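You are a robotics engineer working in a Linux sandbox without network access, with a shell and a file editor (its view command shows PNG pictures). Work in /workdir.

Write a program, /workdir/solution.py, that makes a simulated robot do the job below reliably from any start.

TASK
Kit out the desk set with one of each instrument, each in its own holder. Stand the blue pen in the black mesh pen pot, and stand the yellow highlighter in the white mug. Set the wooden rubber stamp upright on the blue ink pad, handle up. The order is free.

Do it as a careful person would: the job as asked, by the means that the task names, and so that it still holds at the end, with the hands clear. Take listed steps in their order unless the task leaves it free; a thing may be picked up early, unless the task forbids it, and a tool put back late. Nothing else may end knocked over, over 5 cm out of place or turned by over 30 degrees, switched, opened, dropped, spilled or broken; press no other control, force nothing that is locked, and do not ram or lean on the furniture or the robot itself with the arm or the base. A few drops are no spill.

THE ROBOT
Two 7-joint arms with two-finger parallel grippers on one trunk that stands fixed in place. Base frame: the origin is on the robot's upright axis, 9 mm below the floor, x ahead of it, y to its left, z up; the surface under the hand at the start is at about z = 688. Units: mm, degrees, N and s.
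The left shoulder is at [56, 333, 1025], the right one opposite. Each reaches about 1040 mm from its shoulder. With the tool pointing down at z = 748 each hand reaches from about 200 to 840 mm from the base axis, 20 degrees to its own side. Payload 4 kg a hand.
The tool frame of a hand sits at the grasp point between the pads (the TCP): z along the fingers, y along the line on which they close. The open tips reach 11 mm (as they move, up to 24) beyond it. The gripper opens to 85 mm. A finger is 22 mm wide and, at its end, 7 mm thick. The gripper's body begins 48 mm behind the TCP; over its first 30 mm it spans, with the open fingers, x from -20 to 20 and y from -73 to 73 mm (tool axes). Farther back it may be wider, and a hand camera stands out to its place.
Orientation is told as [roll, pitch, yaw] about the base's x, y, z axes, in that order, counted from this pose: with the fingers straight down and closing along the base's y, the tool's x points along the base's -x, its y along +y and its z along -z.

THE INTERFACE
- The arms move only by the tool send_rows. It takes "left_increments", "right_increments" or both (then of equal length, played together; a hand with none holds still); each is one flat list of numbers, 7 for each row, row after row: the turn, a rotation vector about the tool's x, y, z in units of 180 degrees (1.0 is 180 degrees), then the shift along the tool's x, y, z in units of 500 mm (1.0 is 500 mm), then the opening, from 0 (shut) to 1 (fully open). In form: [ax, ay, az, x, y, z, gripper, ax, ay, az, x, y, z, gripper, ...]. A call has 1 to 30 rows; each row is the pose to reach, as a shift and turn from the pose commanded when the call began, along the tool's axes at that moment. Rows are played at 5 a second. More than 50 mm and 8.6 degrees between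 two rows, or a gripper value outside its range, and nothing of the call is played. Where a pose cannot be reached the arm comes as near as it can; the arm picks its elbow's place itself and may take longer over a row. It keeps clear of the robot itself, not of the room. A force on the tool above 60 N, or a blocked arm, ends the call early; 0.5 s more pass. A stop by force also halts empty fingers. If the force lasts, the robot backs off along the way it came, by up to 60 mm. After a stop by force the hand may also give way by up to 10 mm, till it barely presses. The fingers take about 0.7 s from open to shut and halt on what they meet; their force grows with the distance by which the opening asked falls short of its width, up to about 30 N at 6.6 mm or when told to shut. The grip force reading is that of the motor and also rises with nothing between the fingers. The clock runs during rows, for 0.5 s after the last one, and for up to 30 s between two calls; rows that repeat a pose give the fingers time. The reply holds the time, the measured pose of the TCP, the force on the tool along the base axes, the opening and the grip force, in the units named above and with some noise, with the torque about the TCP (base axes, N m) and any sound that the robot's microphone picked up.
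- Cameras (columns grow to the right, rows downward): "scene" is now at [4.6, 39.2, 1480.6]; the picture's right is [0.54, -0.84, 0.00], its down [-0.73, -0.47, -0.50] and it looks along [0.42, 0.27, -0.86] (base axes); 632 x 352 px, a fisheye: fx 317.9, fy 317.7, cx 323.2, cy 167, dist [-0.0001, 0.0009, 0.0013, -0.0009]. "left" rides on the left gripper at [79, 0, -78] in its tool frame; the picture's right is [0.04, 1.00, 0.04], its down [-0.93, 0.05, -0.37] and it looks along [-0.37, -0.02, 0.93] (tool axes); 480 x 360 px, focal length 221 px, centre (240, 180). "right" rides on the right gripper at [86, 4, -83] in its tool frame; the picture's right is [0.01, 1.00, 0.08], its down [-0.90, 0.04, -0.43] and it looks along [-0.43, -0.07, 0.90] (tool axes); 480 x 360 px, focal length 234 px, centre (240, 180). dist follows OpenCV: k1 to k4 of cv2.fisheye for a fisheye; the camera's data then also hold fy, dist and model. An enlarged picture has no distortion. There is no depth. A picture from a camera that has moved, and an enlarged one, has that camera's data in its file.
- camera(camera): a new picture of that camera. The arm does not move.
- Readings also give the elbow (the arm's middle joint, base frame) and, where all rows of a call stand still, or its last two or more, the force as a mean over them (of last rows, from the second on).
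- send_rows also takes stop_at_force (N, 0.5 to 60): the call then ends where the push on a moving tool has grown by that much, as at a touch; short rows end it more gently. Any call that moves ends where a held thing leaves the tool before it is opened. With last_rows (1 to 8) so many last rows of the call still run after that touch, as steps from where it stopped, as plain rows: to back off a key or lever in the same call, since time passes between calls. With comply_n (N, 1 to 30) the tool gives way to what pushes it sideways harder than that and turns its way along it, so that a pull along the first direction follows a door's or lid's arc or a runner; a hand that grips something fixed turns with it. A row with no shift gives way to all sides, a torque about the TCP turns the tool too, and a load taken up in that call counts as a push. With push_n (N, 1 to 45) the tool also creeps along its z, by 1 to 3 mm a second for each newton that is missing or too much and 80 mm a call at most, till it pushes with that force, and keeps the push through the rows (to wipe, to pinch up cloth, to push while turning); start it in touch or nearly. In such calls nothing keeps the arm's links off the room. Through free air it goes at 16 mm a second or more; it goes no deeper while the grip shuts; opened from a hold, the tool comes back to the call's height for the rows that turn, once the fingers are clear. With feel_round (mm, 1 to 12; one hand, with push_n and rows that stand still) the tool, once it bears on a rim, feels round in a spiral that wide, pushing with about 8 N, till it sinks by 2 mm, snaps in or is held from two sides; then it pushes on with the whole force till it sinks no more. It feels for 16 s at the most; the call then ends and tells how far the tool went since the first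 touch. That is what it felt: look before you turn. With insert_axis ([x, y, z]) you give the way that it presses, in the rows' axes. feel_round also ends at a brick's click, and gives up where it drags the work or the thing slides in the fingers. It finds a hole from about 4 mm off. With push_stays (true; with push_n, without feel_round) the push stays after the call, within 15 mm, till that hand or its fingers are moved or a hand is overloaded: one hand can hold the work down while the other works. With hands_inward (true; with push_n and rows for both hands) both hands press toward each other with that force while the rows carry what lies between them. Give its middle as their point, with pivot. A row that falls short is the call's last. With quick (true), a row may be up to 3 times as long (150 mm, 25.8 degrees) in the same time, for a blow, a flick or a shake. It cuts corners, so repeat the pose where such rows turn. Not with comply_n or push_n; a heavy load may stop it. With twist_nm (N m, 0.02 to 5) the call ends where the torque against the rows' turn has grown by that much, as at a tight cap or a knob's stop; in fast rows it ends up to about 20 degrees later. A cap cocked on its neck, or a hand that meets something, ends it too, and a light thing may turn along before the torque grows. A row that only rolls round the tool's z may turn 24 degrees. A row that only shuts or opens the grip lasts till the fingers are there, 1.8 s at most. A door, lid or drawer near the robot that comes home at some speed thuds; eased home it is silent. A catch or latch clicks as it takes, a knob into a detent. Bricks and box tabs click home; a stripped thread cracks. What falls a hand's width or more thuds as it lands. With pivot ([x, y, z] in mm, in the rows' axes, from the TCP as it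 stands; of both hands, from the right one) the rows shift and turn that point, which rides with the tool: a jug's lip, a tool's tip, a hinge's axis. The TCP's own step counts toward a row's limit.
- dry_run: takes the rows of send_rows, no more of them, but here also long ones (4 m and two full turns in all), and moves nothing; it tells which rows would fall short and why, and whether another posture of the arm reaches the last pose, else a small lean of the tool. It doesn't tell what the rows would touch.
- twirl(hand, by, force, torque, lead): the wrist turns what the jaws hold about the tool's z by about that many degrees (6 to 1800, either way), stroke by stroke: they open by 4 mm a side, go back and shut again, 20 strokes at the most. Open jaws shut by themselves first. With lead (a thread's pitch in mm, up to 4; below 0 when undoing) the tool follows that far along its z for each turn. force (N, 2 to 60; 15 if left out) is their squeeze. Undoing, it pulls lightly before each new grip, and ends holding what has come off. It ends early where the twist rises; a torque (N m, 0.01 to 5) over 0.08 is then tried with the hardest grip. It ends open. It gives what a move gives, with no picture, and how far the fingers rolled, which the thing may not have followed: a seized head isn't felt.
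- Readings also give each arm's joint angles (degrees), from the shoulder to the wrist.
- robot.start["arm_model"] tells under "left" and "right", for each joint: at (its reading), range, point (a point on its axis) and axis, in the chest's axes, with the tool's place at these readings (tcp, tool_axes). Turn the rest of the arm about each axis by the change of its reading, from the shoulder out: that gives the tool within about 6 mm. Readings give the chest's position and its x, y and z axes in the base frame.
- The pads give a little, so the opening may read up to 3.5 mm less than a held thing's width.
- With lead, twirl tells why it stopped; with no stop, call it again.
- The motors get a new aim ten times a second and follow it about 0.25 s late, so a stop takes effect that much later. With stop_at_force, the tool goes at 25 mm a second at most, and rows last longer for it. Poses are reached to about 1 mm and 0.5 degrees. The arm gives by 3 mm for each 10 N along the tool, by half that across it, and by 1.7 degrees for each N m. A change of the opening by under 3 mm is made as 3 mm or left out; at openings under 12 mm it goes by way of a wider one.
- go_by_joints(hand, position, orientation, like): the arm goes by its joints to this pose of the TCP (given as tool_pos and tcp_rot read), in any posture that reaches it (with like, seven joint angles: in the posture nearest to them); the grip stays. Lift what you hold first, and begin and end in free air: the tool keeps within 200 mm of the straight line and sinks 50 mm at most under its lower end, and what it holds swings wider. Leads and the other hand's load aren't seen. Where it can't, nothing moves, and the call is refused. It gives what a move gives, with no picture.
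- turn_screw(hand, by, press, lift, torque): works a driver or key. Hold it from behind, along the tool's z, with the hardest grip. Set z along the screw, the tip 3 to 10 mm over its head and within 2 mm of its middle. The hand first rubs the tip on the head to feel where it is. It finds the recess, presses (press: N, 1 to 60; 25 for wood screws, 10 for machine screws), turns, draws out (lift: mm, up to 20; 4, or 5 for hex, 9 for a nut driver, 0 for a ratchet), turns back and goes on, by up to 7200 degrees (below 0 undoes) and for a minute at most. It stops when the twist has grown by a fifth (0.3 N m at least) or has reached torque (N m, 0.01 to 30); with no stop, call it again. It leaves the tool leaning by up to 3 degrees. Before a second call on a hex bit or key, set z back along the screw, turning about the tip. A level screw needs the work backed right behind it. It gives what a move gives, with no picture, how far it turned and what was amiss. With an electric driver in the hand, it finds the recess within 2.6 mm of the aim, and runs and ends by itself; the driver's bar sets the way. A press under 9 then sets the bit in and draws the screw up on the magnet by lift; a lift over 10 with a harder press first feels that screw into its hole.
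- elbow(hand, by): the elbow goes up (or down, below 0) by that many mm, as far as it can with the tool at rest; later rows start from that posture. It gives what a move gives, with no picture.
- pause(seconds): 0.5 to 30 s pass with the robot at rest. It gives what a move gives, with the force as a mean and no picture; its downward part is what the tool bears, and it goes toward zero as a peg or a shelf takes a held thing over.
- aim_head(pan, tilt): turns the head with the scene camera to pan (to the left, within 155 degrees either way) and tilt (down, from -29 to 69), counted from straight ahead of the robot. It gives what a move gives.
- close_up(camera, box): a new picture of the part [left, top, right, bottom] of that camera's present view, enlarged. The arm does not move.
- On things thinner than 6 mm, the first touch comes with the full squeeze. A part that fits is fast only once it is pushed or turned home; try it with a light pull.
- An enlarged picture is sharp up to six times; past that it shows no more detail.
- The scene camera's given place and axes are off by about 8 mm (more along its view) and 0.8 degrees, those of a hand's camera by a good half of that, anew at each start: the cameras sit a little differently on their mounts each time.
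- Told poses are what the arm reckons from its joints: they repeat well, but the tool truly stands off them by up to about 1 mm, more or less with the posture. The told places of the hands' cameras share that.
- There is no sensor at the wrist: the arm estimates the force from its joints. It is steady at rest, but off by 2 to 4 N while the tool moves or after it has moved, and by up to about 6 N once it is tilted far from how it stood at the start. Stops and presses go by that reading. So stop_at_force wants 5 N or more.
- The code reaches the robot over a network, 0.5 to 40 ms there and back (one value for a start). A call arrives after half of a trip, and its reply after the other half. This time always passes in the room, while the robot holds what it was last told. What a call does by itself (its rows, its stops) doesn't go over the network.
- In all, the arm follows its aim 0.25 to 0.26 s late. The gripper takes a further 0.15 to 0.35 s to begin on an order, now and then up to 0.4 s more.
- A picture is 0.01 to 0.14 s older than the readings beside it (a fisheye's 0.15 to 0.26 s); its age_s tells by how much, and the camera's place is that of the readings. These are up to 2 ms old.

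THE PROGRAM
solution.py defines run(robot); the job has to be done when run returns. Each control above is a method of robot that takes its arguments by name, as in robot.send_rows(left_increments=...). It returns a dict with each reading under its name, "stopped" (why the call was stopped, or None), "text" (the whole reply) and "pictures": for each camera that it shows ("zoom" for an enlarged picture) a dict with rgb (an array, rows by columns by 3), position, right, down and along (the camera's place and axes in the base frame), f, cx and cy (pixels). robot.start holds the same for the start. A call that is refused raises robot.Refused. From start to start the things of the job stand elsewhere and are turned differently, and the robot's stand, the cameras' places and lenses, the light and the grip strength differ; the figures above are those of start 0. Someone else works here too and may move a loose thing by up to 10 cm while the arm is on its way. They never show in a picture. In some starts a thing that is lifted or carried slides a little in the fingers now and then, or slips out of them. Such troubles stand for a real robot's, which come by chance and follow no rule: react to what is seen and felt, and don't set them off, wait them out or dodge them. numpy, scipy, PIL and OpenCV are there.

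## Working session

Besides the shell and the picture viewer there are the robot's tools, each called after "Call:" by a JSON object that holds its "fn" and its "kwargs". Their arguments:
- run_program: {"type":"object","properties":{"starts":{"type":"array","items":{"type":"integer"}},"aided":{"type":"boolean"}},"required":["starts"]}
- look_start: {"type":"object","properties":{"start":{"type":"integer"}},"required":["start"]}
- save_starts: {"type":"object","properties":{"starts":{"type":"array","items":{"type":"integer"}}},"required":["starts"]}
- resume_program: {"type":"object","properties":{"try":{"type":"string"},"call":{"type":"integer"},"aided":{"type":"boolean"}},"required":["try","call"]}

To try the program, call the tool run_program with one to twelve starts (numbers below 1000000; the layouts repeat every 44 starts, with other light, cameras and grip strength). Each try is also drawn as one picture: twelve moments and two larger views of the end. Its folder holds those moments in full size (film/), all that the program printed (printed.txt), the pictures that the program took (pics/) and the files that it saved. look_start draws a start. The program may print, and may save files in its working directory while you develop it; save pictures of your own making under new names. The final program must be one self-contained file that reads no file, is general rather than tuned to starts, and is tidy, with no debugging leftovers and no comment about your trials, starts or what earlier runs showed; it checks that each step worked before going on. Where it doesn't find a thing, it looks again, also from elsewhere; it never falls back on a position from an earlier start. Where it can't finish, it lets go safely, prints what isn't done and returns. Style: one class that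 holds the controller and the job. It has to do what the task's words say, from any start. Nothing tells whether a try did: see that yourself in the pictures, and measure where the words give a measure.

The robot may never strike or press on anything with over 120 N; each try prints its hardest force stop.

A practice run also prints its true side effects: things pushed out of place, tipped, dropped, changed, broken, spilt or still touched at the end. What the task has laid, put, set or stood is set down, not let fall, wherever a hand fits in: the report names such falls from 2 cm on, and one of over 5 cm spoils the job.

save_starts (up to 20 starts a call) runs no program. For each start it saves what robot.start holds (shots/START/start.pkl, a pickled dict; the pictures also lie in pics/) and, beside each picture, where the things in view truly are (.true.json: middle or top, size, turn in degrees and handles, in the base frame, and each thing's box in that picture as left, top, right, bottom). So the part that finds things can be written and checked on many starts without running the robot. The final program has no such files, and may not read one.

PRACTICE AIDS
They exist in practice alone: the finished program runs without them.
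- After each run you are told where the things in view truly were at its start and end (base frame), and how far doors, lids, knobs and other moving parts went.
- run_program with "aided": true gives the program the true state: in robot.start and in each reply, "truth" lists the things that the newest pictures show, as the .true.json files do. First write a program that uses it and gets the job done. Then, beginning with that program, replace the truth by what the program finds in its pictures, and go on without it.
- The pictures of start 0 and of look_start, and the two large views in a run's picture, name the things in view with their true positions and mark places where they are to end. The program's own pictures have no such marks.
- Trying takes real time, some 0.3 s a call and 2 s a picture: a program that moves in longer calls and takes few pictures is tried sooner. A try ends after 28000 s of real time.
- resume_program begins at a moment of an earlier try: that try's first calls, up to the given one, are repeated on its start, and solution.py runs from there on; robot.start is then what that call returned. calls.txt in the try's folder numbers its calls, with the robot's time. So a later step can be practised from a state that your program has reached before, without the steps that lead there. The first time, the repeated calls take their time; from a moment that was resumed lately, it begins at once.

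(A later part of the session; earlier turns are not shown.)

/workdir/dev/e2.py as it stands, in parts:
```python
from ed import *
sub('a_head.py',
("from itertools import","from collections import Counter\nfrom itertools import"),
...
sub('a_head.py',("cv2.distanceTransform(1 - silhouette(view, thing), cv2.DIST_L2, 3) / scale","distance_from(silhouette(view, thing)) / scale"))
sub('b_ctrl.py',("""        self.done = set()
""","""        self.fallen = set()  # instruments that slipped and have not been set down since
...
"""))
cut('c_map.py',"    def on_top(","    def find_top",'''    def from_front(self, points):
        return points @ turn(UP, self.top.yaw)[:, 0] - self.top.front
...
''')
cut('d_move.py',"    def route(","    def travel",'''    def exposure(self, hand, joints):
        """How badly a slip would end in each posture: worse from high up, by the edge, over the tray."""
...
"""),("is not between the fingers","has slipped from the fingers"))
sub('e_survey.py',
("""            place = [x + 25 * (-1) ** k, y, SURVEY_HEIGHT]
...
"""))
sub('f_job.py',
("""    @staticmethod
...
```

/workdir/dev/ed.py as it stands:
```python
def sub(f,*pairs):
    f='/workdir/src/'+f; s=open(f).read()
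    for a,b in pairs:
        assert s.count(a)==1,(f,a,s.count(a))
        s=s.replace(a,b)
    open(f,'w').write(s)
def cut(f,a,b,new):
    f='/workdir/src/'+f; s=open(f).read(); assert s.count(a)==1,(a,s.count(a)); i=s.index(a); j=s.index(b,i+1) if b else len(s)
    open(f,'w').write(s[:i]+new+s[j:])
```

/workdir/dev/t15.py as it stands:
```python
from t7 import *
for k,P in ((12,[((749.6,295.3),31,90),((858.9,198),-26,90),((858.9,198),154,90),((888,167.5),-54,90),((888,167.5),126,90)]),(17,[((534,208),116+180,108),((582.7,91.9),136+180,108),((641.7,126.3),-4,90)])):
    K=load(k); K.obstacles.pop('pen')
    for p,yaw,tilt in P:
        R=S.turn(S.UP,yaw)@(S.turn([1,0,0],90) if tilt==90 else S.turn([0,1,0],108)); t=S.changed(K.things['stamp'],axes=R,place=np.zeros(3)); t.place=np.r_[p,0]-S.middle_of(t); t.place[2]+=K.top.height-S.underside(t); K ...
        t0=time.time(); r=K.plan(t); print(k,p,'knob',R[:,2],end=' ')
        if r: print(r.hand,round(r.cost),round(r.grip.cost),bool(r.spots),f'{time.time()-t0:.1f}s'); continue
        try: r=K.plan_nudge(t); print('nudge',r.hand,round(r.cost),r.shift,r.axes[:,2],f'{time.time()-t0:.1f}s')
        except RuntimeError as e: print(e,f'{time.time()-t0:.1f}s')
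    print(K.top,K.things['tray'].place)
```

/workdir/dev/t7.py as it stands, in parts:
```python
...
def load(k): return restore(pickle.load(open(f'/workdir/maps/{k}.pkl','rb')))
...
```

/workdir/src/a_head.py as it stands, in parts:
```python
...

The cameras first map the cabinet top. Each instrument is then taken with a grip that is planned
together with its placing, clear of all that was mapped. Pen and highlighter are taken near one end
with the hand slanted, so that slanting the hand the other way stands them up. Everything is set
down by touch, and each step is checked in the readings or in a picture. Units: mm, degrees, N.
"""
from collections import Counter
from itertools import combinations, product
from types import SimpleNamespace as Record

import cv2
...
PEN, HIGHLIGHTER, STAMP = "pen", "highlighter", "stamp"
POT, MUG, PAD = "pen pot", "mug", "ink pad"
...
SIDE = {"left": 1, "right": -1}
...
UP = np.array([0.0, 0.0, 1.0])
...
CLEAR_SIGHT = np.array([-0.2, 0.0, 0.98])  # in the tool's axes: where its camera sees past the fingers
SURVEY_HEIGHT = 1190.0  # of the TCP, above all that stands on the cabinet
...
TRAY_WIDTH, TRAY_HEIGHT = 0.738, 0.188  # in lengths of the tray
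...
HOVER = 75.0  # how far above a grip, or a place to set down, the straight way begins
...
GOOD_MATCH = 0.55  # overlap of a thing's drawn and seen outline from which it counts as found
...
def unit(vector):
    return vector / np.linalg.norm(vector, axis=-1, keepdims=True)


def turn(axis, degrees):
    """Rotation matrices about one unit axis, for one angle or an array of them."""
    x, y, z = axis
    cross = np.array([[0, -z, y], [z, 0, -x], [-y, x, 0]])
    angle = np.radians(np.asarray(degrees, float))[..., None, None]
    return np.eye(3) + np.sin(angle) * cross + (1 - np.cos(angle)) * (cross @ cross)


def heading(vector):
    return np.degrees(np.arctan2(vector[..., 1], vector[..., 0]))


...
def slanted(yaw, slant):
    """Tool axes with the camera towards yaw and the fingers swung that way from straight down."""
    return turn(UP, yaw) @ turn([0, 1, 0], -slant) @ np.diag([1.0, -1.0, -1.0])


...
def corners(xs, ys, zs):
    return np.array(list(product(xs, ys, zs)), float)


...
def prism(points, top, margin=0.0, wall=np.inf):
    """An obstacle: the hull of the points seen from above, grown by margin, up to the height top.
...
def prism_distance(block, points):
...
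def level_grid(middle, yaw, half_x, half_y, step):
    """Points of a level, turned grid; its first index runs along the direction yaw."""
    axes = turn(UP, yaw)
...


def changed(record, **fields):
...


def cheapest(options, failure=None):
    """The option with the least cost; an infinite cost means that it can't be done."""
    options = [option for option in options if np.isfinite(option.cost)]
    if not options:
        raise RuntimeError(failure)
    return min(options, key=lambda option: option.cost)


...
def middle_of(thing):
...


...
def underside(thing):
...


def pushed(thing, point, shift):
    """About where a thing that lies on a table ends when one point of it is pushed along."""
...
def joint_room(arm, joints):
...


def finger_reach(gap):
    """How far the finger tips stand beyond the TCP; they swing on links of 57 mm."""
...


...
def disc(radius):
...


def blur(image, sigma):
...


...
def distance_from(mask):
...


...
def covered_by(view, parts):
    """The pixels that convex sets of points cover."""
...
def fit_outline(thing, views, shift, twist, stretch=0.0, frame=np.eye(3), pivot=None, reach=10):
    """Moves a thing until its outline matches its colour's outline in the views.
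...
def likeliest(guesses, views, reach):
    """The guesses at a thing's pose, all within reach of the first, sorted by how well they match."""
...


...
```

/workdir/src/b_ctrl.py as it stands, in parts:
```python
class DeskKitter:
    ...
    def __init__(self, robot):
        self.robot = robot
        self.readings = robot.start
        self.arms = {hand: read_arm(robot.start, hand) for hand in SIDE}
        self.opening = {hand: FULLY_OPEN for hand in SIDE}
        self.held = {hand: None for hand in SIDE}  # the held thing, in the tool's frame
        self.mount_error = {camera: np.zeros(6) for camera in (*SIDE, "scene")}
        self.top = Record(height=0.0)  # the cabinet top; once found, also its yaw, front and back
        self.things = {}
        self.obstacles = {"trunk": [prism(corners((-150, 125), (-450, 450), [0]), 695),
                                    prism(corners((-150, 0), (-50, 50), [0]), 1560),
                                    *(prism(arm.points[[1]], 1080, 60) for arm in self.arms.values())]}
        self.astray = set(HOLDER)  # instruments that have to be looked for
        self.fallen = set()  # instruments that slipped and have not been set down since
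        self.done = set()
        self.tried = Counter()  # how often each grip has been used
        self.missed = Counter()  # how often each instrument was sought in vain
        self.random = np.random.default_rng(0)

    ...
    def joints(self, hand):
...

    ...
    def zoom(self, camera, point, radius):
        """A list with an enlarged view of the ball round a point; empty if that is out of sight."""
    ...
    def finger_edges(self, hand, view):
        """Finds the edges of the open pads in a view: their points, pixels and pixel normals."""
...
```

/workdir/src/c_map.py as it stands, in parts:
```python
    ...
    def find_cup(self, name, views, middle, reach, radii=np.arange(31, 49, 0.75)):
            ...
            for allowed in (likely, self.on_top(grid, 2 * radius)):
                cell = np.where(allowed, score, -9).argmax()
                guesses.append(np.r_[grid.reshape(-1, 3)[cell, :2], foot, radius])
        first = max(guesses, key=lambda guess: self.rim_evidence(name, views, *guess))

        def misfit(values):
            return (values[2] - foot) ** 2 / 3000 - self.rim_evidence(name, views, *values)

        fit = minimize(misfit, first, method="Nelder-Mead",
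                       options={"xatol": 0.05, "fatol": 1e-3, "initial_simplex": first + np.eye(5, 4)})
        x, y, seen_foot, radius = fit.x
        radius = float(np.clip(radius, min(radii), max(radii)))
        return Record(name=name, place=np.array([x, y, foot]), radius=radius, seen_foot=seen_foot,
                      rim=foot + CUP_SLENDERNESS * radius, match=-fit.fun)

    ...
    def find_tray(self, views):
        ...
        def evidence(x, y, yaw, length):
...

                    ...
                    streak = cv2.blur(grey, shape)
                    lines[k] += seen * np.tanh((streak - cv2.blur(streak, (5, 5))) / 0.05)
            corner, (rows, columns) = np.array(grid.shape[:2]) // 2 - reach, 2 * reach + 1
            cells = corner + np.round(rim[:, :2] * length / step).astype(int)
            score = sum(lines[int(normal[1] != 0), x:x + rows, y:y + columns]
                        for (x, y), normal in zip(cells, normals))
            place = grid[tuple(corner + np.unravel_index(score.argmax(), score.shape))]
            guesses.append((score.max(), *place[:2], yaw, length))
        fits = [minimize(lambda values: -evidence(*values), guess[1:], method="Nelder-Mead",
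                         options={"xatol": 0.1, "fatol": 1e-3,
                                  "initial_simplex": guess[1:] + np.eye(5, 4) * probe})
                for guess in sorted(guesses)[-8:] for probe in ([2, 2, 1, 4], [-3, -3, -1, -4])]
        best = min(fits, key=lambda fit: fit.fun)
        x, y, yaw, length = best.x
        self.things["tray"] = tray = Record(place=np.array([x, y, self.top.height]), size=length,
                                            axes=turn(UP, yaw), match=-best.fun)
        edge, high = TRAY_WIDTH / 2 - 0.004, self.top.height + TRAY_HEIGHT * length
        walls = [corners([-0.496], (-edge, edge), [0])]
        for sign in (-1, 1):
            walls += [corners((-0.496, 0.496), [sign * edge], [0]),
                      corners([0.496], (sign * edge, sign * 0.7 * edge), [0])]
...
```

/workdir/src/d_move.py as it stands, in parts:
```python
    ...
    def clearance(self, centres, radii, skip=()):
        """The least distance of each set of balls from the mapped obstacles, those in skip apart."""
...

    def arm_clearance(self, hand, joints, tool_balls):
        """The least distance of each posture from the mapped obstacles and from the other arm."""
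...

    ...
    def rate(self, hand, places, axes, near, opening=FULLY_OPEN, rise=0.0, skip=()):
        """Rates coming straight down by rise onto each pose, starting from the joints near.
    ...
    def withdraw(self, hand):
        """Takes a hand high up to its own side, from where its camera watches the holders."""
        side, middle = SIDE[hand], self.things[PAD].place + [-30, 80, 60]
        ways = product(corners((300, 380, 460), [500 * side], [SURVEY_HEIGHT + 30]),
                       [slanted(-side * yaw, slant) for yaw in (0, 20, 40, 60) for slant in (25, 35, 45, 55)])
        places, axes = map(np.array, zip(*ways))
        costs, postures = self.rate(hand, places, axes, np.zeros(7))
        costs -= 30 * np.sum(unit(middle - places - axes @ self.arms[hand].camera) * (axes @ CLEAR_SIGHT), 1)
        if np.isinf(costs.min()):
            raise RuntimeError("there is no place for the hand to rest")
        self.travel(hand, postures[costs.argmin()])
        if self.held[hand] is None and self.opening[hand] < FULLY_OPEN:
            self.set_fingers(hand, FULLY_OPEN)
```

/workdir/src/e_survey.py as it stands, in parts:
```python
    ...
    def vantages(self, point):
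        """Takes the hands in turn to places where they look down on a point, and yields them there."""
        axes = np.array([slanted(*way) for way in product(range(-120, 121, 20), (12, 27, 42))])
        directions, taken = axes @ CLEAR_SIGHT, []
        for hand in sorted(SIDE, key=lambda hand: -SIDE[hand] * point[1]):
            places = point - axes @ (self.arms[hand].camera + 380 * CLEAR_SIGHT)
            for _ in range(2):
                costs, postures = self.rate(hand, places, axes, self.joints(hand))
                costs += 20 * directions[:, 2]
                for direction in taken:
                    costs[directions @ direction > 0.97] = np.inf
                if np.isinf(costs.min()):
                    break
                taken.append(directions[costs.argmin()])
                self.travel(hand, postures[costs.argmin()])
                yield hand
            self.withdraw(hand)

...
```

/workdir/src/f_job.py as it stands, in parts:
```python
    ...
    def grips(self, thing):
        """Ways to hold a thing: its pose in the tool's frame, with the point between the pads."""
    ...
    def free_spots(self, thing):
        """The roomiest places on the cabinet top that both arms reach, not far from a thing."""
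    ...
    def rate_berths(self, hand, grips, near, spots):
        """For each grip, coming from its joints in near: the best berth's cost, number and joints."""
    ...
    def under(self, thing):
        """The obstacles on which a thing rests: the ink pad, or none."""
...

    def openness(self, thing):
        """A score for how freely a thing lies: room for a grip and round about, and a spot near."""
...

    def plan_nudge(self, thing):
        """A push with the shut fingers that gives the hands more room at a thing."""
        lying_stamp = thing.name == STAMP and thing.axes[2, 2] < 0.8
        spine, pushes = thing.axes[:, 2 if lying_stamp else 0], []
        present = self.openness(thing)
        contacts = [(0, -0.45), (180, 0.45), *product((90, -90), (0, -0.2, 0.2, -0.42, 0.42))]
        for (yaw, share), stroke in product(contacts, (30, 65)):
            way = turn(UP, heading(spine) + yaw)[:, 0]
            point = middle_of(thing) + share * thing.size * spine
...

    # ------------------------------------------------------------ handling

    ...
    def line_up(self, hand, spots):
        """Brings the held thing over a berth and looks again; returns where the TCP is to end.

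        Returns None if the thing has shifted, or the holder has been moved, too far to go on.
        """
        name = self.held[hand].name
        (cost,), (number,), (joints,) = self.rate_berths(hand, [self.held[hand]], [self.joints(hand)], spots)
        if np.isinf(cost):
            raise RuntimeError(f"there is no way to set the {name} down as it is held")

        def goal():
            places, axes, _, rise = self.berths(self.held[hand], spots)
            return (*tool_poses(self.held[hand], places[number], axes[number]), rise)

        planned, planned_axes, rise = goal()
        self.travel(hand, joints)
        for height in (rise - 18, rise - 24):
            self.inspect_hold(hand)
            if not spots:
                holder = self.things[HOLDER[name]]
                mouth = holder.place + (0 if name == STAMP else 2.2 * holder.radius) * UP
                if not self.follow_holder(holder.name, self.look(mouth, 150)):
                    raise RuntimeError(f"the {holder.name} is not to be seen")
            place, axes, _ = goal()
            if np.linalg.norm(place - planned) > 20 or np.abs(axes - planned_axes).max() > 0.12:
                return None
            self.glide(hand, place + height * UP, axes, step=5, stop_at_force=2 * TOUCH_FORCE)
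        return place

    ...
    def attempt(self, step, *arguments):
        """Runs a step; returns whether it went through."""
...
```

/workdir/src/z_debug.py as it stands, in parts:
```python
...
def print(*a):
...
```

Call:
{"fn": "run_program", "kwargs": {"starts": [22,23,25,26,27,28,29,30,31], "aided": true}}

```text
start 22: the program ran to its end; ended at 360 s after 337 calls; force stops 0; side effects: none; picture: runs/019_start22/film.png
truly, at the start (base frame, mm): pen middle [393.0, 408.0, 773.0], turned 76.0 degrees; pen pot middle [495.0, 158.0, 824.0], turned 73.0 degrees; highlighter middle [327.0, -39.0, 777.0], turned -108.0 degrees; mug middle [604.0, 133.0, 822.0], turned 73.0 degrees; rubber stamp middle [554.0, 434.0, 809.0], turned 89.0 degrees; ink pad top [545.0, -27.0, 785.0], turned 73.0 degrees; ink pad middle [506.0, -15.0, 780.0], turned 73.0 degrees; out tray middle [526.0, 53.0, 801.0], turned 163.0 degrees; sponge middle [482.0, 486.0, 785.0]; surface cleaner trigger middle [560.0, 696.0, 1005.0], turned to -0.0 degrees (shut 0.0, open 20.0); surface cleaner middle [553.0, 658.0, 910.0], turned -100.0 degrees
truly, at the end (base frame, mm): pen middle [522.0, 158.0, 850.0], turned 179.0 degrees; pen pot middle [495.0, 157.0, 824.0], turned 73.0 degrees; highlighter middle [597.0, 94.0, 843.0], turned -90.0 degrees; mug middle [604.0, 133.0, 822.0], turned 73.0 degrees; rubber stamp middle [548.0, -28.0, 826.0], turned 72.0 degrees; ink pad top [545.0, -27.0, 785.0], turned 73.0 degrees; surface cleaner trigger middle [560.0, 696.0, 1005.0], turned to -0.0 degrees (shut 0.0, open 20.0); surface cleaner middle [553.0, 658.0, 910.0], turned -100.0 degrees; sponge middle [482.0, 486.0, 785.0]
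truly, parts that move: surface cleaner trigger turns from 0 (shut) to 20 (open) degrees: -0 at the start, -0 to -0 on the way, -0 at the end; middle stationery cupboard door turns from 0 (shut) to 108 (open) degrees: 0 at the start, 0 to 0 on the way, 0 at the end; left stationery cupboard door turns from 0 (shut) to 108 (open) degrees: 0 at the start, 0 to 0 on the way, 0 at the end

start 23: the program ran to its end; ended at 505 s after 486 calls; force stops 0; side effects: none; picture: runs/019_start23/film.png
truly, at the start (base frame, mm): pen middle [621.0, 321.0, 774.0], turned -6.0 degrees; pen pot middle [579.0, 189.0, 828.0], turned 84.0 degrees; highlighter middle [433.0, -340.0, 777.0], turned -73.0 degrees; mug middle [703.0, 185.0, 824.0], turned 84.0 degrees; rubber stamp middle [884.0, 353.0, 809.0], turned -79.0 degrees; ink pad top [665.0, 0.0, 786.0], turned 84.0 degrees
truly, at the end (base frame, mm): pen middle [602.0, 208.0, 856.0], turned 47.0 degrees; pen pot middle [579.0, 189.0, 828.0], turned 84.0 degrees; highlighter middle [711.0, 146.0, 846.0], turned 119.0 degrees; mug middle [703.0, 185.0, 824.0], turned 84.0 degrees; rubber stamp middle [665.0, -3.0, 827.0], turned -95.0 degrees; ink pad top [665.0, 0.0, 786.0], turned 84.0 degrees; surface cleaner trigger middle [700.0, 684.0, 1006.0], turned to -0.0 degrees (shut 0.0, open 20.0); magazine file middle [626.0, -714.0, 928.0], turned -96.0 degrees
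truly, parts that move: surface cleaner trigger turns from 0 (shut) to 20 (open) degrees: -0 at the start, -0 to -0 on the way, -0 at the end

start 25: the program ran to its end; ended at 656 s after 511 calls; force stops 0; side effects: none; picture: runs/019_start25/film.png
truly, at the start (base frame, mm): pen middle [423.0, 179.0, 690.0], turned -175.0 degrees; pen pot middle [405.0, 60.0, 736.0], turned 90.0 degrees; highlighter middle [430.0, -387.0, 694.0], turned 116.0 degrees; mug middle [505.0, 68.0, 736.0], turned 90.0 degrees; rubber stamp middle [500.0, 400.0, 721.0], turned 36.0 degrees; ink pad top [492.0, -86.0, 701.0], turned 90.0 degrees; ink pad middle [460.0, -86.0, 696.0], turned 90.0 degrees; out tray middle [459.0, -22.0, 715.0], turned 180.0 degrees
truly, at the end (base frame, mm): pen middle [423.0, 43.0, 760.0], turned 139.0 degrees; pen pot middle [405.0, 60.0, 736.0], turned 90.0 degrees; highlighter middle [519.0, 64.0, 756.0], turned 46.0 degrees; mug middle [505.0, 68.0, 736.0], turned 90.0 degrees; rubber stamp middle [489.0, -82.0, 737.0], turned -89.0 degrees; ink pad top [492.0, -86.0, 701.0], turned 90.0 degrees; surface cleaner trigger middle [405.0, 698.0, 895.0], turned to -0.0 degrees (shut 0.0, open 20.0)
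truly, parts that move: surface cleaner trigger turns from 0 (shut) to 20 (open) degrees: -0 at the start, -0 to -0 on the way, -0 at the end; right stationery cupboard door turns from 0 (shut) to 108 (open) degrees: 0 at the start, 0 to 0 on the way, 0 at the end; middle stationery cupboard door turns from 0 (shut) to 108 (open) degrees: 0 at the start, 0 to 0 on the way, 0 at the end
{'the highlighter has slipped from the fingers': 2, 'the pen is no longer where it was': 1, 'the pen has slipped from the fingers': 1}

start 26: the program ran to its end; ended at 312 s after 331 calls; force stops 0; side effects: none; picture: runs/019_start26/film.png
truly, at the start (base frame, mm): pen middle [342.0, 243.0, 689.0], turned 167.0 degrees; pen pot middle [358.0, 65.0, 733.0], turned 94.0 degrees; highlighter middle [318.0, -291.0, 692.0], turned -175.0 degrees; mug middle [458.0, 71.0, 731.0], turned 92.0 degrees; rubber stamp middle [471.0, 228.0, 721.0], turned 105.0 degrees; ink pad top [449.0, -80.0, 701.0], turned 91.0 degrees; sponge middle [402.0, 455.0, 700.0]
truly, at the end (base frame, mm): pen middle [374.0, 50.0, 755.0], turned 144.0 degrees; pen pot middle [358.0, 65.0, 733.0], turned 94.0 degrees; highlighter middle [474.0, 48.0, 750.0], turned 152.0 degrees; mug middle [458.0, 71.0, 731.0], turned 92.0 degrees; rubber stamp middle [448.0, -78.0, 737.0], turned 90.0 degrees; ink pad top [449.0, -80.0, 701.0], turned 91.0 degrees; surface cleaner trigger middle [410.0, 699.0, 894.0], turned to -0.0 degrees (shut 0.0, open 20.0)
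truly, parts that move: surface cleaner trigger turns from 0 (shut) to 20 (open) degrees: -0 at the start, -0 to -0 on the way, -0 at the end; right stationery cupboard door turns from 0 (shut) to 108 (open) degrees: 0 at the start, 0 to 0 on the way, 0 at the end; middle stationery cupboard door turns from 0 (shut) to 108 (open) degrees: 0 at the start, 0 to 0 on the way, 0 at the end

start 27: the program ran to its end; ended at 391 s after 360 calls; force stops 0; side effects: none; picture: runs/019_start27/film.png
truly, at the start (base frame, mm): pen middle [490.0, 64.0, 707.0], turned -79.0 degrees; pen pot middle [614.0, 22.0, 756.0], turned 103.0 degrees; highlighter middle [685.0, -359.0, 711.0], turned 130.0 degrees; mug middle [711.0, 54.0, 754.0], turned 103.0 degrees; rubber stamp middle [578.0, 344.0, 740.0], turned -151.0 degrees; ink pad top [734.0, -101.0, 719.0], turned 103.0 degrees; ink pad middle [703.0, -109.0, 713.0], turned 103.0 degrees; out tray middle [688.0, -46.0, 732.0], turned -167.0 degrees; magazine file middle [726.0, -486.0, 856.0], turned -105.0 degrees
truly, at the end (base frame, mm): pen middle [623.0, -2.0, 781.0], turned 108.0 degrees; pen pot middle [614.0, 22.0, 756.0], turned 103.0 degrees; highlighter middle [719.0, 54.0, 773.0], turned 74.0 degrees; mug middle [711.0, 54.0, 754.0], turned 103.0 degrees; rubber stamp middle [737.0, -102.0, 756.0], turned 103.0 degrees; ink pad top [734.0, -101.0, 719.0], turned 103.0 degrees
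truly, parts that move: surface cleaner trigger turns from 0 (shut) to 20 (open) degrees: -0 at the start, -0 to -0 on the way, -0 at the end; right stationery cupboard door turns from 0 (shut) to 108 (open) degrees: 0 at the start, 0 to 0 on the way, 0 at the end; middle stationery cupboard door turns from 0 (shut) to 108 (open) degrees: 0 at the start, 0 to 0 on the way, 0 at the end
{'the highlighter is no longer where it was': 1}

start 28: the program ran to its end; ended at 412 s after 401 calls; force stops 0; side effects: none; picture: runs/019_start28/film.png
truly, at the start (base frame, mm): pen middle [594.0, 230.0, 673.0], turned -167.0 degrees; pen pot middle [655.0, 69.0, 718.0], turned 96.0 degrees; highlighter middle [668.0, -275.0, 677.0], turned 175.0 degrees; mug middle [749.0, 87.0, 718.0], turned 96.0 degrees; rubber stamp middle [744.0, 289.0, 705.0], turned 104.0 degrees; ink pad top [754.0, -61.0, 685.0], turned 96.0 degrees; surface cleaner trigger middle [670.0, 609.0, 876.0], turned to -0.0 degrees (shut 0.0, open 20.0)
truly, at the end (base frame, mm): pen middle [671.0, 85.0, 740.0], turned -131.0 degrees; pen pot middle [655.0, 68.0, 718.0], turned 96.0 degrees; highlighter middle [755.0, 52.0, 737.0], turned -76.0 degrees; mug middle [749.0, 87.0, 718.0], turned 96.0 degrees; rubber stamp middle [753.0, -60.0, 721.0], turned 96.0 degrees; ink pad top [754.0, -61.0, 685.0], turned 96.0 degrees
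truly, parts that move: surface cleaner trigger turns from 0 (shut) to 20 (open) degrees: -0 at the start, -0 to -0 on the way, -0 at the end; middle stationery cupboard door turns from 0 (shut) to 108 (open) degrees: 0 at the start, 0 to 0 on the way, 0 at the end; right stationery cupboard door turns from 0 (shut) to 108 (open) degrees: 0 at the start, 0 to 0 on the way, 0 at the end
{'the pen is no longer where it was': 1}

start 29: the program ran to its end; ended at 410 s after 384 calls; force stops 0; side effects: none; picture: runs/019_start29/film.png
truly, at the start (base frame, mm): pen middle [360.0, 291.0, 713.0], turned -160.0 degrees; pen pot middle [406.0, 90.0, 762.0], turned 94.0 degrees; highlighter middle [376.0, -247.0, 716.0], turned -175.0 degrees; mug middle [505.0, 105.0, 756.0], turned 94.0 degrees; rubber stamp middle [483.0, 283.0, 746.0], turned 77.0 degrees; ink pad top [504.0, -49.0, 724.0], turned 94.0 degrees
truly, at the end (base frame, mm): pen middle [395.0, 66.0, 787.0], turned 59.0 degrees; pen pot middle [406.0, 90.0, 762.0], turned 94.0 degrees; highlighter middle [523.0, 97.0, 775.0], turned 29.0 degrees; mug middle [505.0, 105.0, 756.0], turned 94.0 degrees; rubber stamp middle [502.0, -50.0, 762.0], turned 98.0 degrees; ink pad top [504.0, -49.0, 724.0], turned 94.0 degrees
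truly, parts that move: surface cleaner trigger turns from 0 (shut) to 20 (open) degrees: -0 at the start, -0 to -0 on the way, -0 at the end; middle stationery cupboard door turns from 0 (shut) to 108 (open) degrees: 0 at the start, 0 to 0 on the way, 0 at the end
{'the highlighter is no longer where it was': 1, 'the pen has slipped from the fingers': 1}

start 30: the program ran to its end; ended at 319 s after 323 calls; force stops 0; side effects: none; picture: runs/019_start30/film.png
truly, at the start (base frame, mm): pen middle [333.0, 225.0, 709.0], turned -172.0 degrees; pen pot middle [395.0, 7.0, 757.0], turned 94.0 degrees; highlighter middle [364.0, -372.0, 712.0], turned 167.0 degrees; mug middle [496.0, 22.0, 752.0], turned 94.0 degrees; rubber stamp middle [498.0, 232.0, 742.0], turned 104.0 degrees; ink pad top [495.0, -134.0, 720.0], turned 94.0 degrees; ink pad middle [462.0, -137.0, 715.0], turned 94.0 degrees; out tray middle [457.0, -72.0, 734.0], turned -176.0 degrees
truly, at the end (base frame, mm): pen middle [418.0, 29.0, 783.0], turned -132.0 degrees; pen pot middle [397.0, 10.0, 757.0], turned 95.0 degrees; highlighter middle [510.0, -7.0, 770.0], turned 137.0 degrees; mug middle [496.0, 22.0, 751.0], turned 94.0 degrees; rubber stamp middle [494.0, -134.0, 758.0], turned 92.0 degrees; ink pad top [495.0, -134.0, 720.0], turned 94.0 degrees; surface cleaner trigger middle [444.0, 571.0, 922.0], turned to -0.0 degrees (shut 0.0, open 20.0); surface cleaner middle [426.0, 540.0, 835.0], turned -120.0 degrees
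truly, parts that move: surface cleaner trigger turns from 0 (shut) to 20 (open) degrees: -0 at the start, -0 to -0 on the way, -0 at the end; right stationery cupboard door turns from 0 (shut) to 108 (open) degrees: 0 at the start, 0 to 0 on the way, 0 at the end; left stationery cupboard door turns from 0 (shut) to 108 (open) degrees: 0 at the start, 0 to 0 on the way, 0 at the end

start 31: the program ran to its end; ended at 568 s after 460 calls; force stops 0; side effects: none; picture: runs/019_start31/film.png
truly, at the start (base frame, mm): pen middle [461.0, 267.0, 772.0], turned 141.0 degrees; pen pot middle [421.0, 49.0, 821.0], turned 89.0 degrees; highlighter middle [442.0, -297.0, 777.0], turned 105.0 degrees; mug middle [529.0, 57.0, 823.0], turned 89.0 degrees; rubber stamp middle [666.0, 222.0, 808.0], turned -46.0 degrees; ink pad top [517.0, -110.0, 786.0], turned 89.0 degrees; ink pad middle [478.0, -109.0, 780.0], turned 89.0 degrees; out tray middle [479.0, -41.0, 799.0], turned 179.0 degrees; sponge middle [341.0, 535.0, 784.0]
truly, at the end (base frame, mm): pen middle [409.0, 72.0, 845.0], turned 115.0 degrees; pen pot middle [421.0, 49.0, 821.0], turned 89.0 degrees; highlighter middle [544.0, 47.0, 844.0], turned 41.0 degrees; mug middle [529.0, 57.0, 823.0], turned 89.0 degrees; rubber stamp middle [514.0, -111.0, 827.0], turned -96.0 degrees; ink pad top [517.0, -110.0, 786.0], turned 89.0 degrees; surface cleaner trigger middle [405.0, 722.0, 1002.0], turned to -0.0 degrees (shut 0.0, open 20.0); surface cleaner middle [409.0, 684.0, 908.0], turned -83.0 degrees; magazine file middle [610.0, -608.0, 920.0], turned -66.0 degrees; sponge middle [341.0, 535.0, 784.0]
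truly, parts that move: surface cleaner trigger turns from 0 (shut) to 20 (open) degrees: -0 at the start, -0 to -0 on the way, -0 at the end; right stationery cupboard door turns from 0 (shut) to 108 (open) degrees: 0 at the start, 0 to 0 on the way, 0 at the end; middle stationery cupboard door turns from 0 (shut) to 108 (open) degrees: 0 at the start, 0 to 0 on the way, 0 at the end
{'the highlighter is no longer where it was': 1, 'the pen has slipped from the fingers': 2}
```

```bash
cd /workdir/dev && cat > chk.py <<'E'
import sys,pickle,numpy as np,glob,re
for d in sorted(sum([glob.glob(f'/workdir/runs/{a}*') for a in sys.argv[1:]],[])):
    try: st,L=pickle.load(open(d+'/log.pkl','rb'))
    except Exception as e: print(d,e); continue
    T={}; F={}; fm=0
    for n,kw,r in L:
        if isinstance(r,str): continue
        for h in('left','right'): fm=max(fm,np.linalg.norm(r.get(h+'_contact_force',[0])))
        for t in r.get('truth') or []: k=t['name']+('_top' if 'top' in t else ''); T[k]=t; F.setdefault(k,t)
    o=d.split('/')[-1]
    for rod,cup in(('pen','pen pot'),('highlighter','mug')):
        c=T[cup]; a=np.radians(c['yaw']); p=np.array(c['centre'][:2])-np.array([np.cos(a),np.sin(a)])*(c['size'][0]-c['size'][1])/2
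        o+=f" {rod[:3]} {np.linalg.norm(T[rod]['centre'][:2]-p)-c['size'][1]/2:.0f} t{90-abs(90-T[rod]['tilt'])} z{T[rod]['foot_top_z'][0]-c['foot_top_z'][0]:.0f}"
    s=T['rubber stamp']; o+=f" stamp {np.linalg.norm(np.subtract(s['centre'],T['ink pad_top']['top'])[:2]):.0f} t{s['tilt']} F{fm:.0f}"
    o+=' moved '+str({k:round(np.linalg.norm(np.subtract(T[k]['centre'],F[k]['centre']))) for k in T if 'centre' in T[k] and k not in('pen','highlighter','rubber stamp') and np.linalg.norm(np.subtract(T[k]['centre'],F[k]['centre']))>2.5})
    g=open(d+'/dbg.txt').read(); e=[np.linalg.norm(np.array(m.split(),float)) for m in re.findall(r'inspect_hold.*ERR \[(.*?)\]',g)]
    print(o,f"hold err {max(e+[0]):.0f} NONE {len(re.findall('(cup|pad).*NONE',g))} aside {g.count('aside True')} nudge {g.count('plan_nudge')} ref {sum(isinstance(x[2],str) for x in L)} done {g.count('Done:')}")
E
python3 chk.py 019; grep -E 'inspect|descend|moved|follow_h|find_cup' ../runs/019_start30/dbg.txt | tail -14 | cut -c1-180
```

```text
019_start22 pen -16 t78 z3 hig -21 t77 z7 stamp 3 t0 F3 moved {} hold err 2 NONE 0 aside 0 nudge 0 ref 0 done 3
019_start23 pen -15 t79 z4 hig -21 t77 z7 stamp 3 t0 F4 moved {} hold err 4 NONE 2 aside 1 nudge 0 ref 0 done 3
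019_start25 pen -14 t78 z3 hig -18 t77 z6 stamp 5 t0 F4 moved {} hold err 4 NONE 2 aside 2 nudge 0 ref 0 done 3
019_start26 pen -15 t77 z3 hig -19 t75 z6 stamp 2 t0 F4 moved {} hold err 4 NONE 0 aside 0 nudge 0 ref 0 done 3
019_start27 pen -15 t81 z3 hig -20 t84 z6 stamp 3 t0 F5 moved {} hold err 4 NONE 0 aside 0 nudge 0 ref 0 done 3
019_start28 pen -14 t77 z3 hig -20 t76 z6 stamp 1 t0 F6 moved {} hold err 2 NONE 2 aside 0 nudge 0 ref 0 done 3
019_start29 pen -15 t80 z3 hig -17 t90 z6 stamp 2 t0 F6 moved {} hold err 3 NONE 2 aside 0 nudge 0 ref 0 done 3
019_start30 pen -12 t82 z3 hig -19 t76 z6 stamp 1 t0 F6 moved {'pen pot': 4} hold err 6 NONE 0 aside 0 nudge 0 ref 0 done 3
019_start31 pen -15 t77 z3 hig -23 t70 z7 stamp 3 t0 F5 moved {} hold err 5 NONE 1 aside 0 nudge 0 ref 0 done 3
#279 t282 inspect_hold(0.2s) gap 12.5 held [36.5 -0.8 44.5] pitch 59.6 pen [413.2  24.6 913.9] yaw -135 zz 0.19 sz 145 m 0.87 ERR [-2.8 -4.4  1.9] dyaw 1 tilt 82
#283 t284 find_cup(0.0s) pen pot [395.    7.4 706.9] r 40.9 m 0.69 ERR [0.  0.4 0.9] n2
#283 t284 follow_holder(0.0s) True 
#290 t286 inspect_hold(0.2s) gap 12.5 held [36.5 -0.8 44.5] pitch 59.6 pen [413.3  25.  896.3] yaw -135 zz 0.19 sz 145 m 0.87 ERR [-3.7 -4.   2.3] dyaw -0 tilt 82
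#294 t288 find_cup(0.0s) pen pot [395.    7.4 706.9] r 40.9 m 0.70 ERR [0.  0.4 0.9] n2
#294 t288 follow_holder(0.0s) True 
   !!! moved pen pot [1. 2. 0.] 0
#297 t298 descend(0.0s) 2.9 F [2.4, -0.8, 1.5] True
#304 t303 find_cup(0.0s) pen pot [397.9  10.2 706.9] r 40.9 m 0.64 ERR [0.9 0.2 0.9] n2
#304 t303 follow_holder(0.0s) True 
#318 t316 find_cup(0.0s) mug [497.9   6.2 706.9] r 36.1 m 0.86 ERR [0.7 1.6 0.2] n3
#318 t316 follow_holder(0.0s) True 
#323 t319 find_cup(0.0s) pen pot [397.7  10.  706.9] r 40.9 m 0.68 ERR [ 0.7 -0.   0.9] n3
#323 t319 follow_holder(0.0s) True 
```

```bash
cd /workdir && python3 -m black --version 2>&1 | tail -1; python3 -m pyflakes --version 2>&1 | tail -1; for f in src/[a-f]*.py; do awk -v f=$(basename $f) 'length>100 {print substr(f,1,1) NR ":" $0}' $f; done
```

```text
python3.13: No module named black
python3.13: No module named pyflakes
a28:CLEAR_SIGHT = np.array([-0.2, 0.0, 0.98])  # in the tool's axes: where its camera sees past the fingers
a160:# and its size is its height. The ink pad's place is the middle of its blue face, its size its length.
a298:    """Joints that about reach the poses with the elbow up; flip (1 or -1) picks the wrist's branch."""
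a347:    """Centres (for each posture) and radii of the balls of the tool, the forearm and the upper arm."""
a409:    return (distance_from(distance_from(cv2.medianBlur(mask, 3)) > bridge) > bridge).astype(np.uint8)
a496:    return changed(view, clear=view.clear * (covered_by(view, [whole]) <= covered_by(view, [mouth])))
a583:    """The guesses at a thing's pose, all within reach of the first, sorted by how well they match."""
a622:    """Points of the room on which a view and both its neighbours agree, by sweeping level planes."""
a625:        return np.tanh((small - blur(small, 2)) / 0.15) * cv2.erode(picture.clear, disc(8))[::2, ::2]
b15:                                    *(prism(arm.points[[1]], 1080, 60) for arm in self.arms.values())]}
b91:        local = np.array([picture[k] for k in ("right", "down", "along")]) @ (point - picture["position"])
c78:                       options={"xatol": 0.05, "fatol": 1e-3, "initial_simplex": first + np.eye(5, 4)})
c111:                         corners([-0.5], back, [TRAY_HEIGHT]), corners([0.5], stubs, [TRAY_HEIGHT])])
c265:        return max([fit for fit in fits if fit.match > GOOD_MATCH], key=lambda fit: fit.match, default=None)
c342:            pad = fit_outline(likeliest(guesses, views, reach + 10)[0], views, (9, 9, 0), (0, 0, 10))
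d5:        """The least distance of each set of balls from the mapped obstacles, those in skip apart."""
d14:        apart = (cdist(centres.reshape(-1, 3), others) - sizes).min(axis=1).reshape(len(centres), -1)
d18:        """The least distance of the hand from obstacles at each pose; only its tips may meet the top."""
d22:        return np.minimum(self.clearance(centres, balls[:, 3], ("cabinet", *skip)), height.min(axis=1))
d36:        places, axes, near = places[index], axes[index], np.broadcast_to(near, postures.shape)[index]
d43:            play = np.min([np.minimum(joint_room(arm, q) - 4, q[:, 3] - 15) for q in (low, high)], 0)
d137:        twist = Rotation.from_matrix(tool.T @ (tool if axes is None else axes)).as_rotvec(degrees=True)
d142:        self.readings = self.robot.send_rows(**{f"{hand}_increments": rows.ravel().tolist()}, **options)
d184:                       [slanted(-side * yaw, slant) for yaw in (0, 20, 40, 60) for slant in (25, 35, 45, 55)])
d187:        costs -= 30 * np.sum(unit(middle - places - axes @ self.arms[hand].camera) * (axes @ CLEAR_SIGHT), 1)
e5:        """Takes the hands in turn to places where they look down on a point, and yields them there."""
e27:            middle = np.array([((top.front + top.back) / 2 - y * ahead[1]) / ahead[0], y, top.height])
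e29:            slant = 17 + np.degrees(np.arctan2(middle[0] - x - 50, SURVEY_HEIGHT + 100 - top.height))
e56:            fingers += [self.finger_edges(hand, view) for view in self.zoom(hand, tcp + 5 * tool[:, 2], 52)]
f23:                           for hold in (-0.35, -0.1, 0.1, 0.3) for way in product((0, 180), (0, 25))]
f38:        spots = level_grid(middle, top.yaw, (top.back - top.front) / 2 - 110, 480, 40).reshape(-1, 3)
f79:        """For each grip, coming from its joints in near: the best berth's cost, number and joints."""
f115:                total += self.rate_berths(hand, [grips[k] for k in index], postures[index], spots)[0]
f123:        return [PAD] if prism_distance(self.obstacles[PAD][0], middle_of(thing) * [1, 1, 0]) < 0 else []
f158:                costs, postures = self.rate(hand, starts, axes, np.zeros(7), 0, HOVER, self.under(thing))
f161:                    costs[index] += self.rate(hand, starts[index] + share * shift, axes[index], postures[index],
f178:        if seen.match < GOOD_MATCH or max(np.linalg.norm(seen.place - thing.place), swing) > tolerance:
f238:        guesses = [changed(thing, place=pinch + swing @ (thing.place - pinch), axes=swing @ thing.axes)
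f252:        (cost,), (number,), (joints,) = self.rate_berths(hand, [self.held[hand]], [self.joints(hand)], spots)
f297:        """After a setback: sets down what is still held, and takes the open hands out of the way."""
f301:                self.attempt(self.set_down, hand, self.free_spots(self.things[self.held[hand].name]))
f311:        """The last resort: takes the thing over a free spot as it is held, and lowers it by touch."""
```

```bash
cd /workdir/dev && cp -r ../src src_019 && python3 - <<'E'
from ed import *
cut('a_head.py','The cameras first map the cabinet top.','from collections import Counter','''The cameras first map the cabinet top. Each instrument is then taken with a grip that is planned
together with its placing, clear of all that was mapped. Pen and highlighter (the rods) are taken
near one end with the hand slanted, so that slanting the hand the other way stands them up.
Everything is set down by touch, and each step is checked in the readings or in a picture.

An instrument that has been moved or has slipped is looked for again. Where the hands have no room
at it, it is first laid aside or nudged into the open. Units: mm, degrees, N.
"""
''')
sub('a_head.py',
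("# in the tool's axes: where its camera sees past the fingers","# in tool axes: a hand camera's sight past the fingers"),
("# and its size is its height. The ink pad's place is the middle of its blue face, its size its length.","# and its size is its height. The pad's place is the middle of its blue face, its size its length."),
("Joints that about reach the poses with the elbow up; flip (1 or -1) picks the wrist's branch.","Joints that about reach the poses, elbow up; flip (1 or -1) picks the wrist's branch."),
("Centres (for each posture) and radii of the balls of the tool, the forearm and the upper arm.","Centres (for each posture) and radii of the balls of tool, forearm and upper arm."),
("    return (distance_from(distance_from(cv2.medianBlur(mask, 3)) > bridge) > bridge).astype(np.uint8)","    outside = distance_from(cv2.medianBlur(mask, 3)) > bridge\n    return (distance_from(outside) > bridge).astype(np.uint8)"),
("    return changed(view, clear=view.clear * (covered_by(view, [whole]) <= covered_by(view, [mouth])))","    near_wall = covered_by(view, [whole]) > covered_by(view, [mouth])\n    return changed(view, clear=view.clear * ~near_wall)"),
("The guesses at a thing's pose, all within reach of the first, sorted by how well they match.","The guesses at a thing's pose, all within reach of the first, with the best match first."),
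("Points of the room on which a view and both its neighbours agree, by sweeping level planes.","Points on which a view and both its neighbours agree, found by sweeping level planes."),
("        return np.tanh((small - blur(small, 2)) / 0.15) * cv2.erode(picture.clear, disc(8))[::2, ::2]","        clear = cv2.erode(picture.clear, disc(8))[::2, ::2]\n        return np.tanh((small - blur(small, 2)) / 0.15) * clear"),
('''def cheapest(''','''def descend_to_minimum(misfit, first, steps):
    """Minimises a rough function from the first values, with steps of about this size."""
    simplex = first + np.eye(len(first) + 1, len(first)) * steps
    return minimize(misfit, first, method="Nelder-Mead",
                    options={"xatol": 0.05, "fatol": 1e-3, "initial_simplex": simplex})


def cheapest('''.replace('descend_to_minimum','local_minimum')))
sub('b_ctrl.py',('''        self.obstacles = {"trunk": [prism(corners((-150, 125), (-450, 450), [0]), 695),
                                    prism(corners((-150, 0), (-50, 50), [0]), 1560),
                                    *(prism(arm.points[[1]], 1080, 60) for arm in self.arms.values())]}
''','''        shoulders = [prism(arm.points[[1]], 1080, 60) for arm in self.arms.values()]
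        self.obstacles = {"trunk": [prism(corners((-150, 125), (-450, 450), [0]), 695),
                                    prism(corners((-150, 0), (-50, 50), [0]), 1560), *shoulders]}
'''),
('''        local = np.array([picture[k] for k in ("right", "down", "along")]) @ (point - picture["position"])
''','''        axes = np.array([picture[k] for k in ("right", "down", "along")])
        local = axes @ (point - picture["position"])
'''))
cut('c_map.py','        fit = minimize(misfit, first','        x, y, seen_foot','        fit = local_minimum(misfit, first, 1)\n')
cut('c_map.py','        fits = [minimize(lambda values: -evidence','        best = min(fits','''        fits = [local_minimum(lambda values: -evidence(*values), guess[1:], steps)
                for guess in sorted(guesses)[-8:] for steps in ([2, 2, 1, 4], [-3, -3, -1, -4])]
''')
sub('c_map.py',("corners([-0.5], back, [TRAY_HEIGHT]), corners([0.5]","corners([-0.5], back, [TRAY_HEIGHT]),\n                         corners([0.5]"),
('''        return max([fit for fit in fits if fit.match > GOOD_MATCH], key=lambda fit: fit.match, default=None)''','''        fits = [fit for fit in fits if fit.match > GOOD_MATCH]
        return max(fits, key=lambda fit: fit.match, default=None)'''),
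('''            pad = fit_outline(likeliest(guesses, views, reach + 10)[0], views, (9, 9, 0), (0, 0, 10))''','''            guess = likeliest(guesses, views, reach + 10)[0]
            pad = fit_outline(guess, views, (9, 9, 0), (0, 0, 10))'''))
sub('d_move.py',("The least distance of each set of balls from the mapped obstacles, those in skip apart.","The least distance of each set of balls from the obstacles that are not in skip."),
('''        apart = (cdist(centres.reshape(-1, 3), others) - sizes).min(axis=1).reshape(len(centres), -1)
        return np.minimum(self.clearance(centres, radii), (apart - radii).min(axis=1) - 15)''','''        apart = (cdist(centres.reshape(-1, 3), others) - sizes).min(axis=1)
        apart = (apart.reshape(len(centres), -1) - radii).min(axis=1)
        return np.minimum(self.clearance(centres, radii), apart - 15)'''),
("The least distance of the hand from obstacles at each pose; only its tips may meet the top.","The hand's least distance from obstacles at each pose; only its tips may meet the top."),
('''        return np.minimum(self.clearance(centres, balls[:, 3], ("cabinet", *skip)), height.min(axis=1))''','''        room = self.clearance(centres, balls[:, 3], ("cabinet", *skip))
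        return np.minimum(room, height.min(axis=1))'''),
('''        places, axes, near = places[index], axes[index], np.broadcast_to(near, postures.shape)[index]''','''        places, axes = places[index], axes[index]
        near = np.broadcast_to(near, postures.shape)[index]'''),
('''            play = np.min([np.minimum(joint_room(arm, q) - 4, q[:, 3] - 15) for q in (low, high)], 0)
            space = np.min([self.arm_clearance(hand, q, wrist) - 12 for q in (low, high)], 0)
            bend = np.maximum(np.minimum(flip * low[:, 5], flip * high[:, 5]), 1)
''','''            both = np.array([low, high])
            play = np.minimum(joint_room(arm, both) - 4, both[..., 3] - 15).min(axis=0)
            space = np.min([self.arm_clearance(hand, joints, wrist) - 12 for joints in both], 0)
            bend = np.maximum((flip * both[..., 5]).min(axis=0), 1)
'''),
('''        twist = Rotation.from_matrix(tool.T @ (tool if axes is None else axes)).as_rotvec(degrees=True)''','''        axes = tool if axes is None else axes
        twist = Rotation.from_matrix(tool.T @ axes).as_rotvec(degrees=True)'''),
('''        self.readings = self.robot.send_rows(**{f"{hand}_increments": rows.ravel().tolist()}, **options)''','''        options[f"{hand}_increments"] = rows.ravel().tolist()
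        self.readings = self.robot.send_rows(**options)'''))
cut('d_move.py','        ways = product(corners((300, 380, 460)','        if np.isinf(costs.min()):\n            raise RuntimeError("there is no place','''        tools = [slanted(-side * yaw, slant)
                 for yaw, slant in product((0, 20, 40, 60), (25, 35, 45, 55))]
        ways = product(corners((300, 380, 460), [500 * side], [SURVEY_HEIGHT + 30]), tools)
        places, axes = map(np.array, zip(*ways))
        costs, postures = self.rate(hand, places, axes, np.zeros(7))
        sights = unit(middle - places - axes @ self.arms[hand].camera)
        costs -= 30 * np.sum(sights * (axes @ CLEAR_SIGHT), axis=1)
''')
sub('e_survey.py',("Takes the hands in turn to places where they look down on a point, and yields them there.","Takes the hands in turn to where they look down on a point, and yields them there."),
('''            middle = np.array([((top.front + top.back) / 2 - y * ahead[1]) / ahead[0], y, top.height])
            x = np.clip(middle[0] - 150, 330, 500)
            slant = 17 + np.degrees(np.arctan2(middle[0] - x - 50, SURVEY_HEIGHT + 100 - top.height))
''','''            depth = ((top.front + top.back) / 2 - y * ahead[1]) / ahead[0]
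            middle, x = np.array([depth, y, top.height]), np.clip(depth - 150, 330, 500)
            slant = 17 + np.degrees(np.arctan2(depth - x - 50, SURVEY_HEIGHT + 100 - top.height))
'''),
('''            fingers += [self.finger_edges(hand, view) for view in self.zoom(hand, tcp + 5 * tool[:, 2], 52)]''','''            for view in self.zoom(hand, tcp + 5 * tool[:, 2], 52):
                fingers.append(self.finger_edges(hand, view))'''))
sub('f_job.py',("for hold in (-0.35, -0.1, 0.1, 0.3) for way in","for hold in (-0.35, -0.1, 0.1, 0.3)\n                           for way in"),
('''        spots = level_grid(middle, top.yaw, (top.back - top.front) / 2 - 110, 480, 40).reshape(-1, 3)''','''        half_depth = (top.back - top.front) / 2 - 110
        spots = level_grid(middle, top.yaw, half_depth, 480, 40).reshape(-1, 3)'''),
("For each grip, coming from its joints in near: the best berth's cost, number and joints.","For each grip, from its joints in near: the best berth's cost, number and joints."),
('''                total += self.rate_berths(hand, [grips[k] for k in index], postures[index], spots)[0]''','''                chosen = [grips[k] for k in index]
                total += self.rate_berths(hand, chosen, postures[index], spots)[0]'''),
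('''        return [PAD] if prism_distance(self.obstacles[PAD][0], middle_of(thing) * [1, 1, 0]) < 0 else []''','''        footprint = middle_of(thing) * [1, 1, 0]
        return [PAD] if prism_distance(self.obstacles[PAD][0], footprint) < 0 else []'''),
('''        if seen.match < GOOD_MATCH or max(np.linalg.norm(seen.place - thing.place), swing) > tolerance:''','''        shift = np.linalg.norm(seen.place - thing.place)
        if seen.match < GOOD_MATCH or max(shift, swing) > tolerance:'''),
('''        guesses = [changed(thing, place=pinch + swing @ (thing.place - pinch), axes=swing @ thing.axes)
                   for swing in swings]''','''        lever = thing.place - pinch
        guesses = [changed(thing, place=pinch + swing @ lever, axes=swing @ thing.axes)
                   for swing in swings]'''),
('''        name = self.held[hand].name
        (cost,), (number,), (joints,) = self.rate_berths(hand, [self.held[hand]], [self.joints(hand)], spots)''','''        name, near = self.held[hand].name, [self.joints(hand)]
        (cost,), (number,), (joints,) = self.rate_berths(hand, [self.held[hand]], near, spots)'''),
("After a setback: sets down what is still held, and takes the open hands out of the way.","After a setback: sets down what is still held, and takes the hands out of the way."),
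('''                self.attempt(self.set_down, hand, self.free_spots(self.things[self.held[hand].name]))''','''                spots = self.free_spots(self.things[self.held[hand].name])
                self.attempt(self.set_down, hand, spots)'''),
("The last resort: takes the thing over a free spot as it is held, and lowers it by touch.","The last resort: lowers the thing by touch onto a free spot, just as it is held."))
cut('f_job.py','    def plan_nudge(','    # ------------------------------------------------------------ handling','''    def finger_ways(self, thing, push):
        """For each hand and run-up: the best way to make a push with the shut fingers."""
        ways = list(product((0, 14, 26, 38, -20), (0, -25, 25), range(0, 360, 30)))
        axes = np.array([turn(np.cross(UP, push.way), lean) @ turn(push.way, tilt)
                         @ slanted(heading(push.way) + yaw, 0) for lean, tilt, yaw in ways])
        tips = corners((-8, 8), (-3.5, 3.5), [finger_reach(0) - 3]) @ axes.transpose(0, 2, 1)
        toes = np.column_stack([tips[..., :2].mean(axis=1), tips[..., 2].min(axis=1) - 3.5])
        skip, options = self.under(thing), []
        for hand, run_up in product(SIDE, (19, 25, 33, 45, 60)):
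            starts = [*push.point[:2], underside(thing)] - run_up * push.way - toes
            shift = (run_up - 14 + push.stroke) * push.way
            costs, postures = self.rate(hand, starts, axes, np.zeros(7), 0, HOVER, skip)
            costs += np.abs(ways)[:, :2] @ [1 / 3, 1 / 8]
            index = np.flatnonzero(np.isfinite(costs))
            for share in (0.35, 0.7, 1) if len(index) else ():
                costs[index] += self.rate(hand, starts[index] + share * shift, axes[index],
                                          postures[index], 0, HOVER, skip + [thing.name])[0] / 3
            best = costs.argmin()
            options.append(Record(cost=costs[best], hand=hand, joints=postures[best],
                                  start=starts[best], axes=axes[best], shift=shift))
        return options

    def plan_nudge(self, thing):
        """A push with the shut fingers that gives the hands more room at a thing."""
        lying_stamp = thing.name == STAMP and thing.axes[2, 2] < 0.8
        spine, present, pushes = thing.axes[:, 2 if lying_stamp else 0], self.openness(thing), []
        contacts = [(0, -0.45), (180, 0.45), *product((90, -90), (0, -0.2, 0.2, -0.42, 0.42))]
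        for (yaw, share), stroke in product(contacts, (30, 65)):
            way = turn(UP, heading(spine) + yaw)[:, 0]
            point = middle_of(thing) + share * thing.size * spine
            score = self.openness(pushed(thing, point, stroke * way)) - 10 * abs(share)
            if score > present:
                pushes.append(Record(score=score, way=way, point=point, stroke=stroke))
        for push in sorted(pushes, key=lambda push: -push.score):
            options = self.finger_ways(thing, push)
            if any(np.isfinite(option.cost) for option in options):
                return cheapest(options)
        raise RuntimeError(f"no hand can get at the {thing.name}")

''')
E
cd /workdir; for f in src/[a-f]*.py; do awk -v f=$(basename $f) 'length>100 {print substr(f,1,1) NR ":" $0}' $f; done; dev/mk.sh; cd dev; python3 t15.py | head -3; python3 t7.py 17; python3 t13.py | head -2
```

```text
1985 solution.py
12 (749.6, 295.3) knob [ 0.5 -0.9  0. ] left 90 15 True 7.0s
12 (858.9, 198) knob [-0.4 -0.9  0. ] left 121 15 True 1.4s
12 (858.9, 198) knob [0.4 0.9 0. ] left 111 7 True 1.6s
17 sta r 15  1.1s 1.4s 450,317,147 475,258,115 445,160,128 480,-18,226 515,-159,211 533,-217,165
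17 highlighter NUDGE right 51 [ 22.1 -14.2  16.7] [-51.4  66.4   0. ] [-0.1 -0.6 -0.8] [-0.6  0.7 -0.4] 0.7s
17 pen l 23  1.5s 1.1s 593,207,101 569,243,74 456,172,146 437,-1,295 445,-38,279
1 True 7s top -0.8 mug [0.5 1.1] rim -0.2 r 0.2 m 0.89 | pen pot [ 1.5 -0.9] rim -0.7 r 0.3 m 0.51 | [0.9 0.9] 0 0.4
2 True 8s top 2.1 mug [-1.2  1.1] rim 1.5 r -0.1 m 0.88 | pen pot [ 0.4 -0.1] rim 2.2 r 0.1 m 0.56 | [-0.5  0.5] -3 0.37
```

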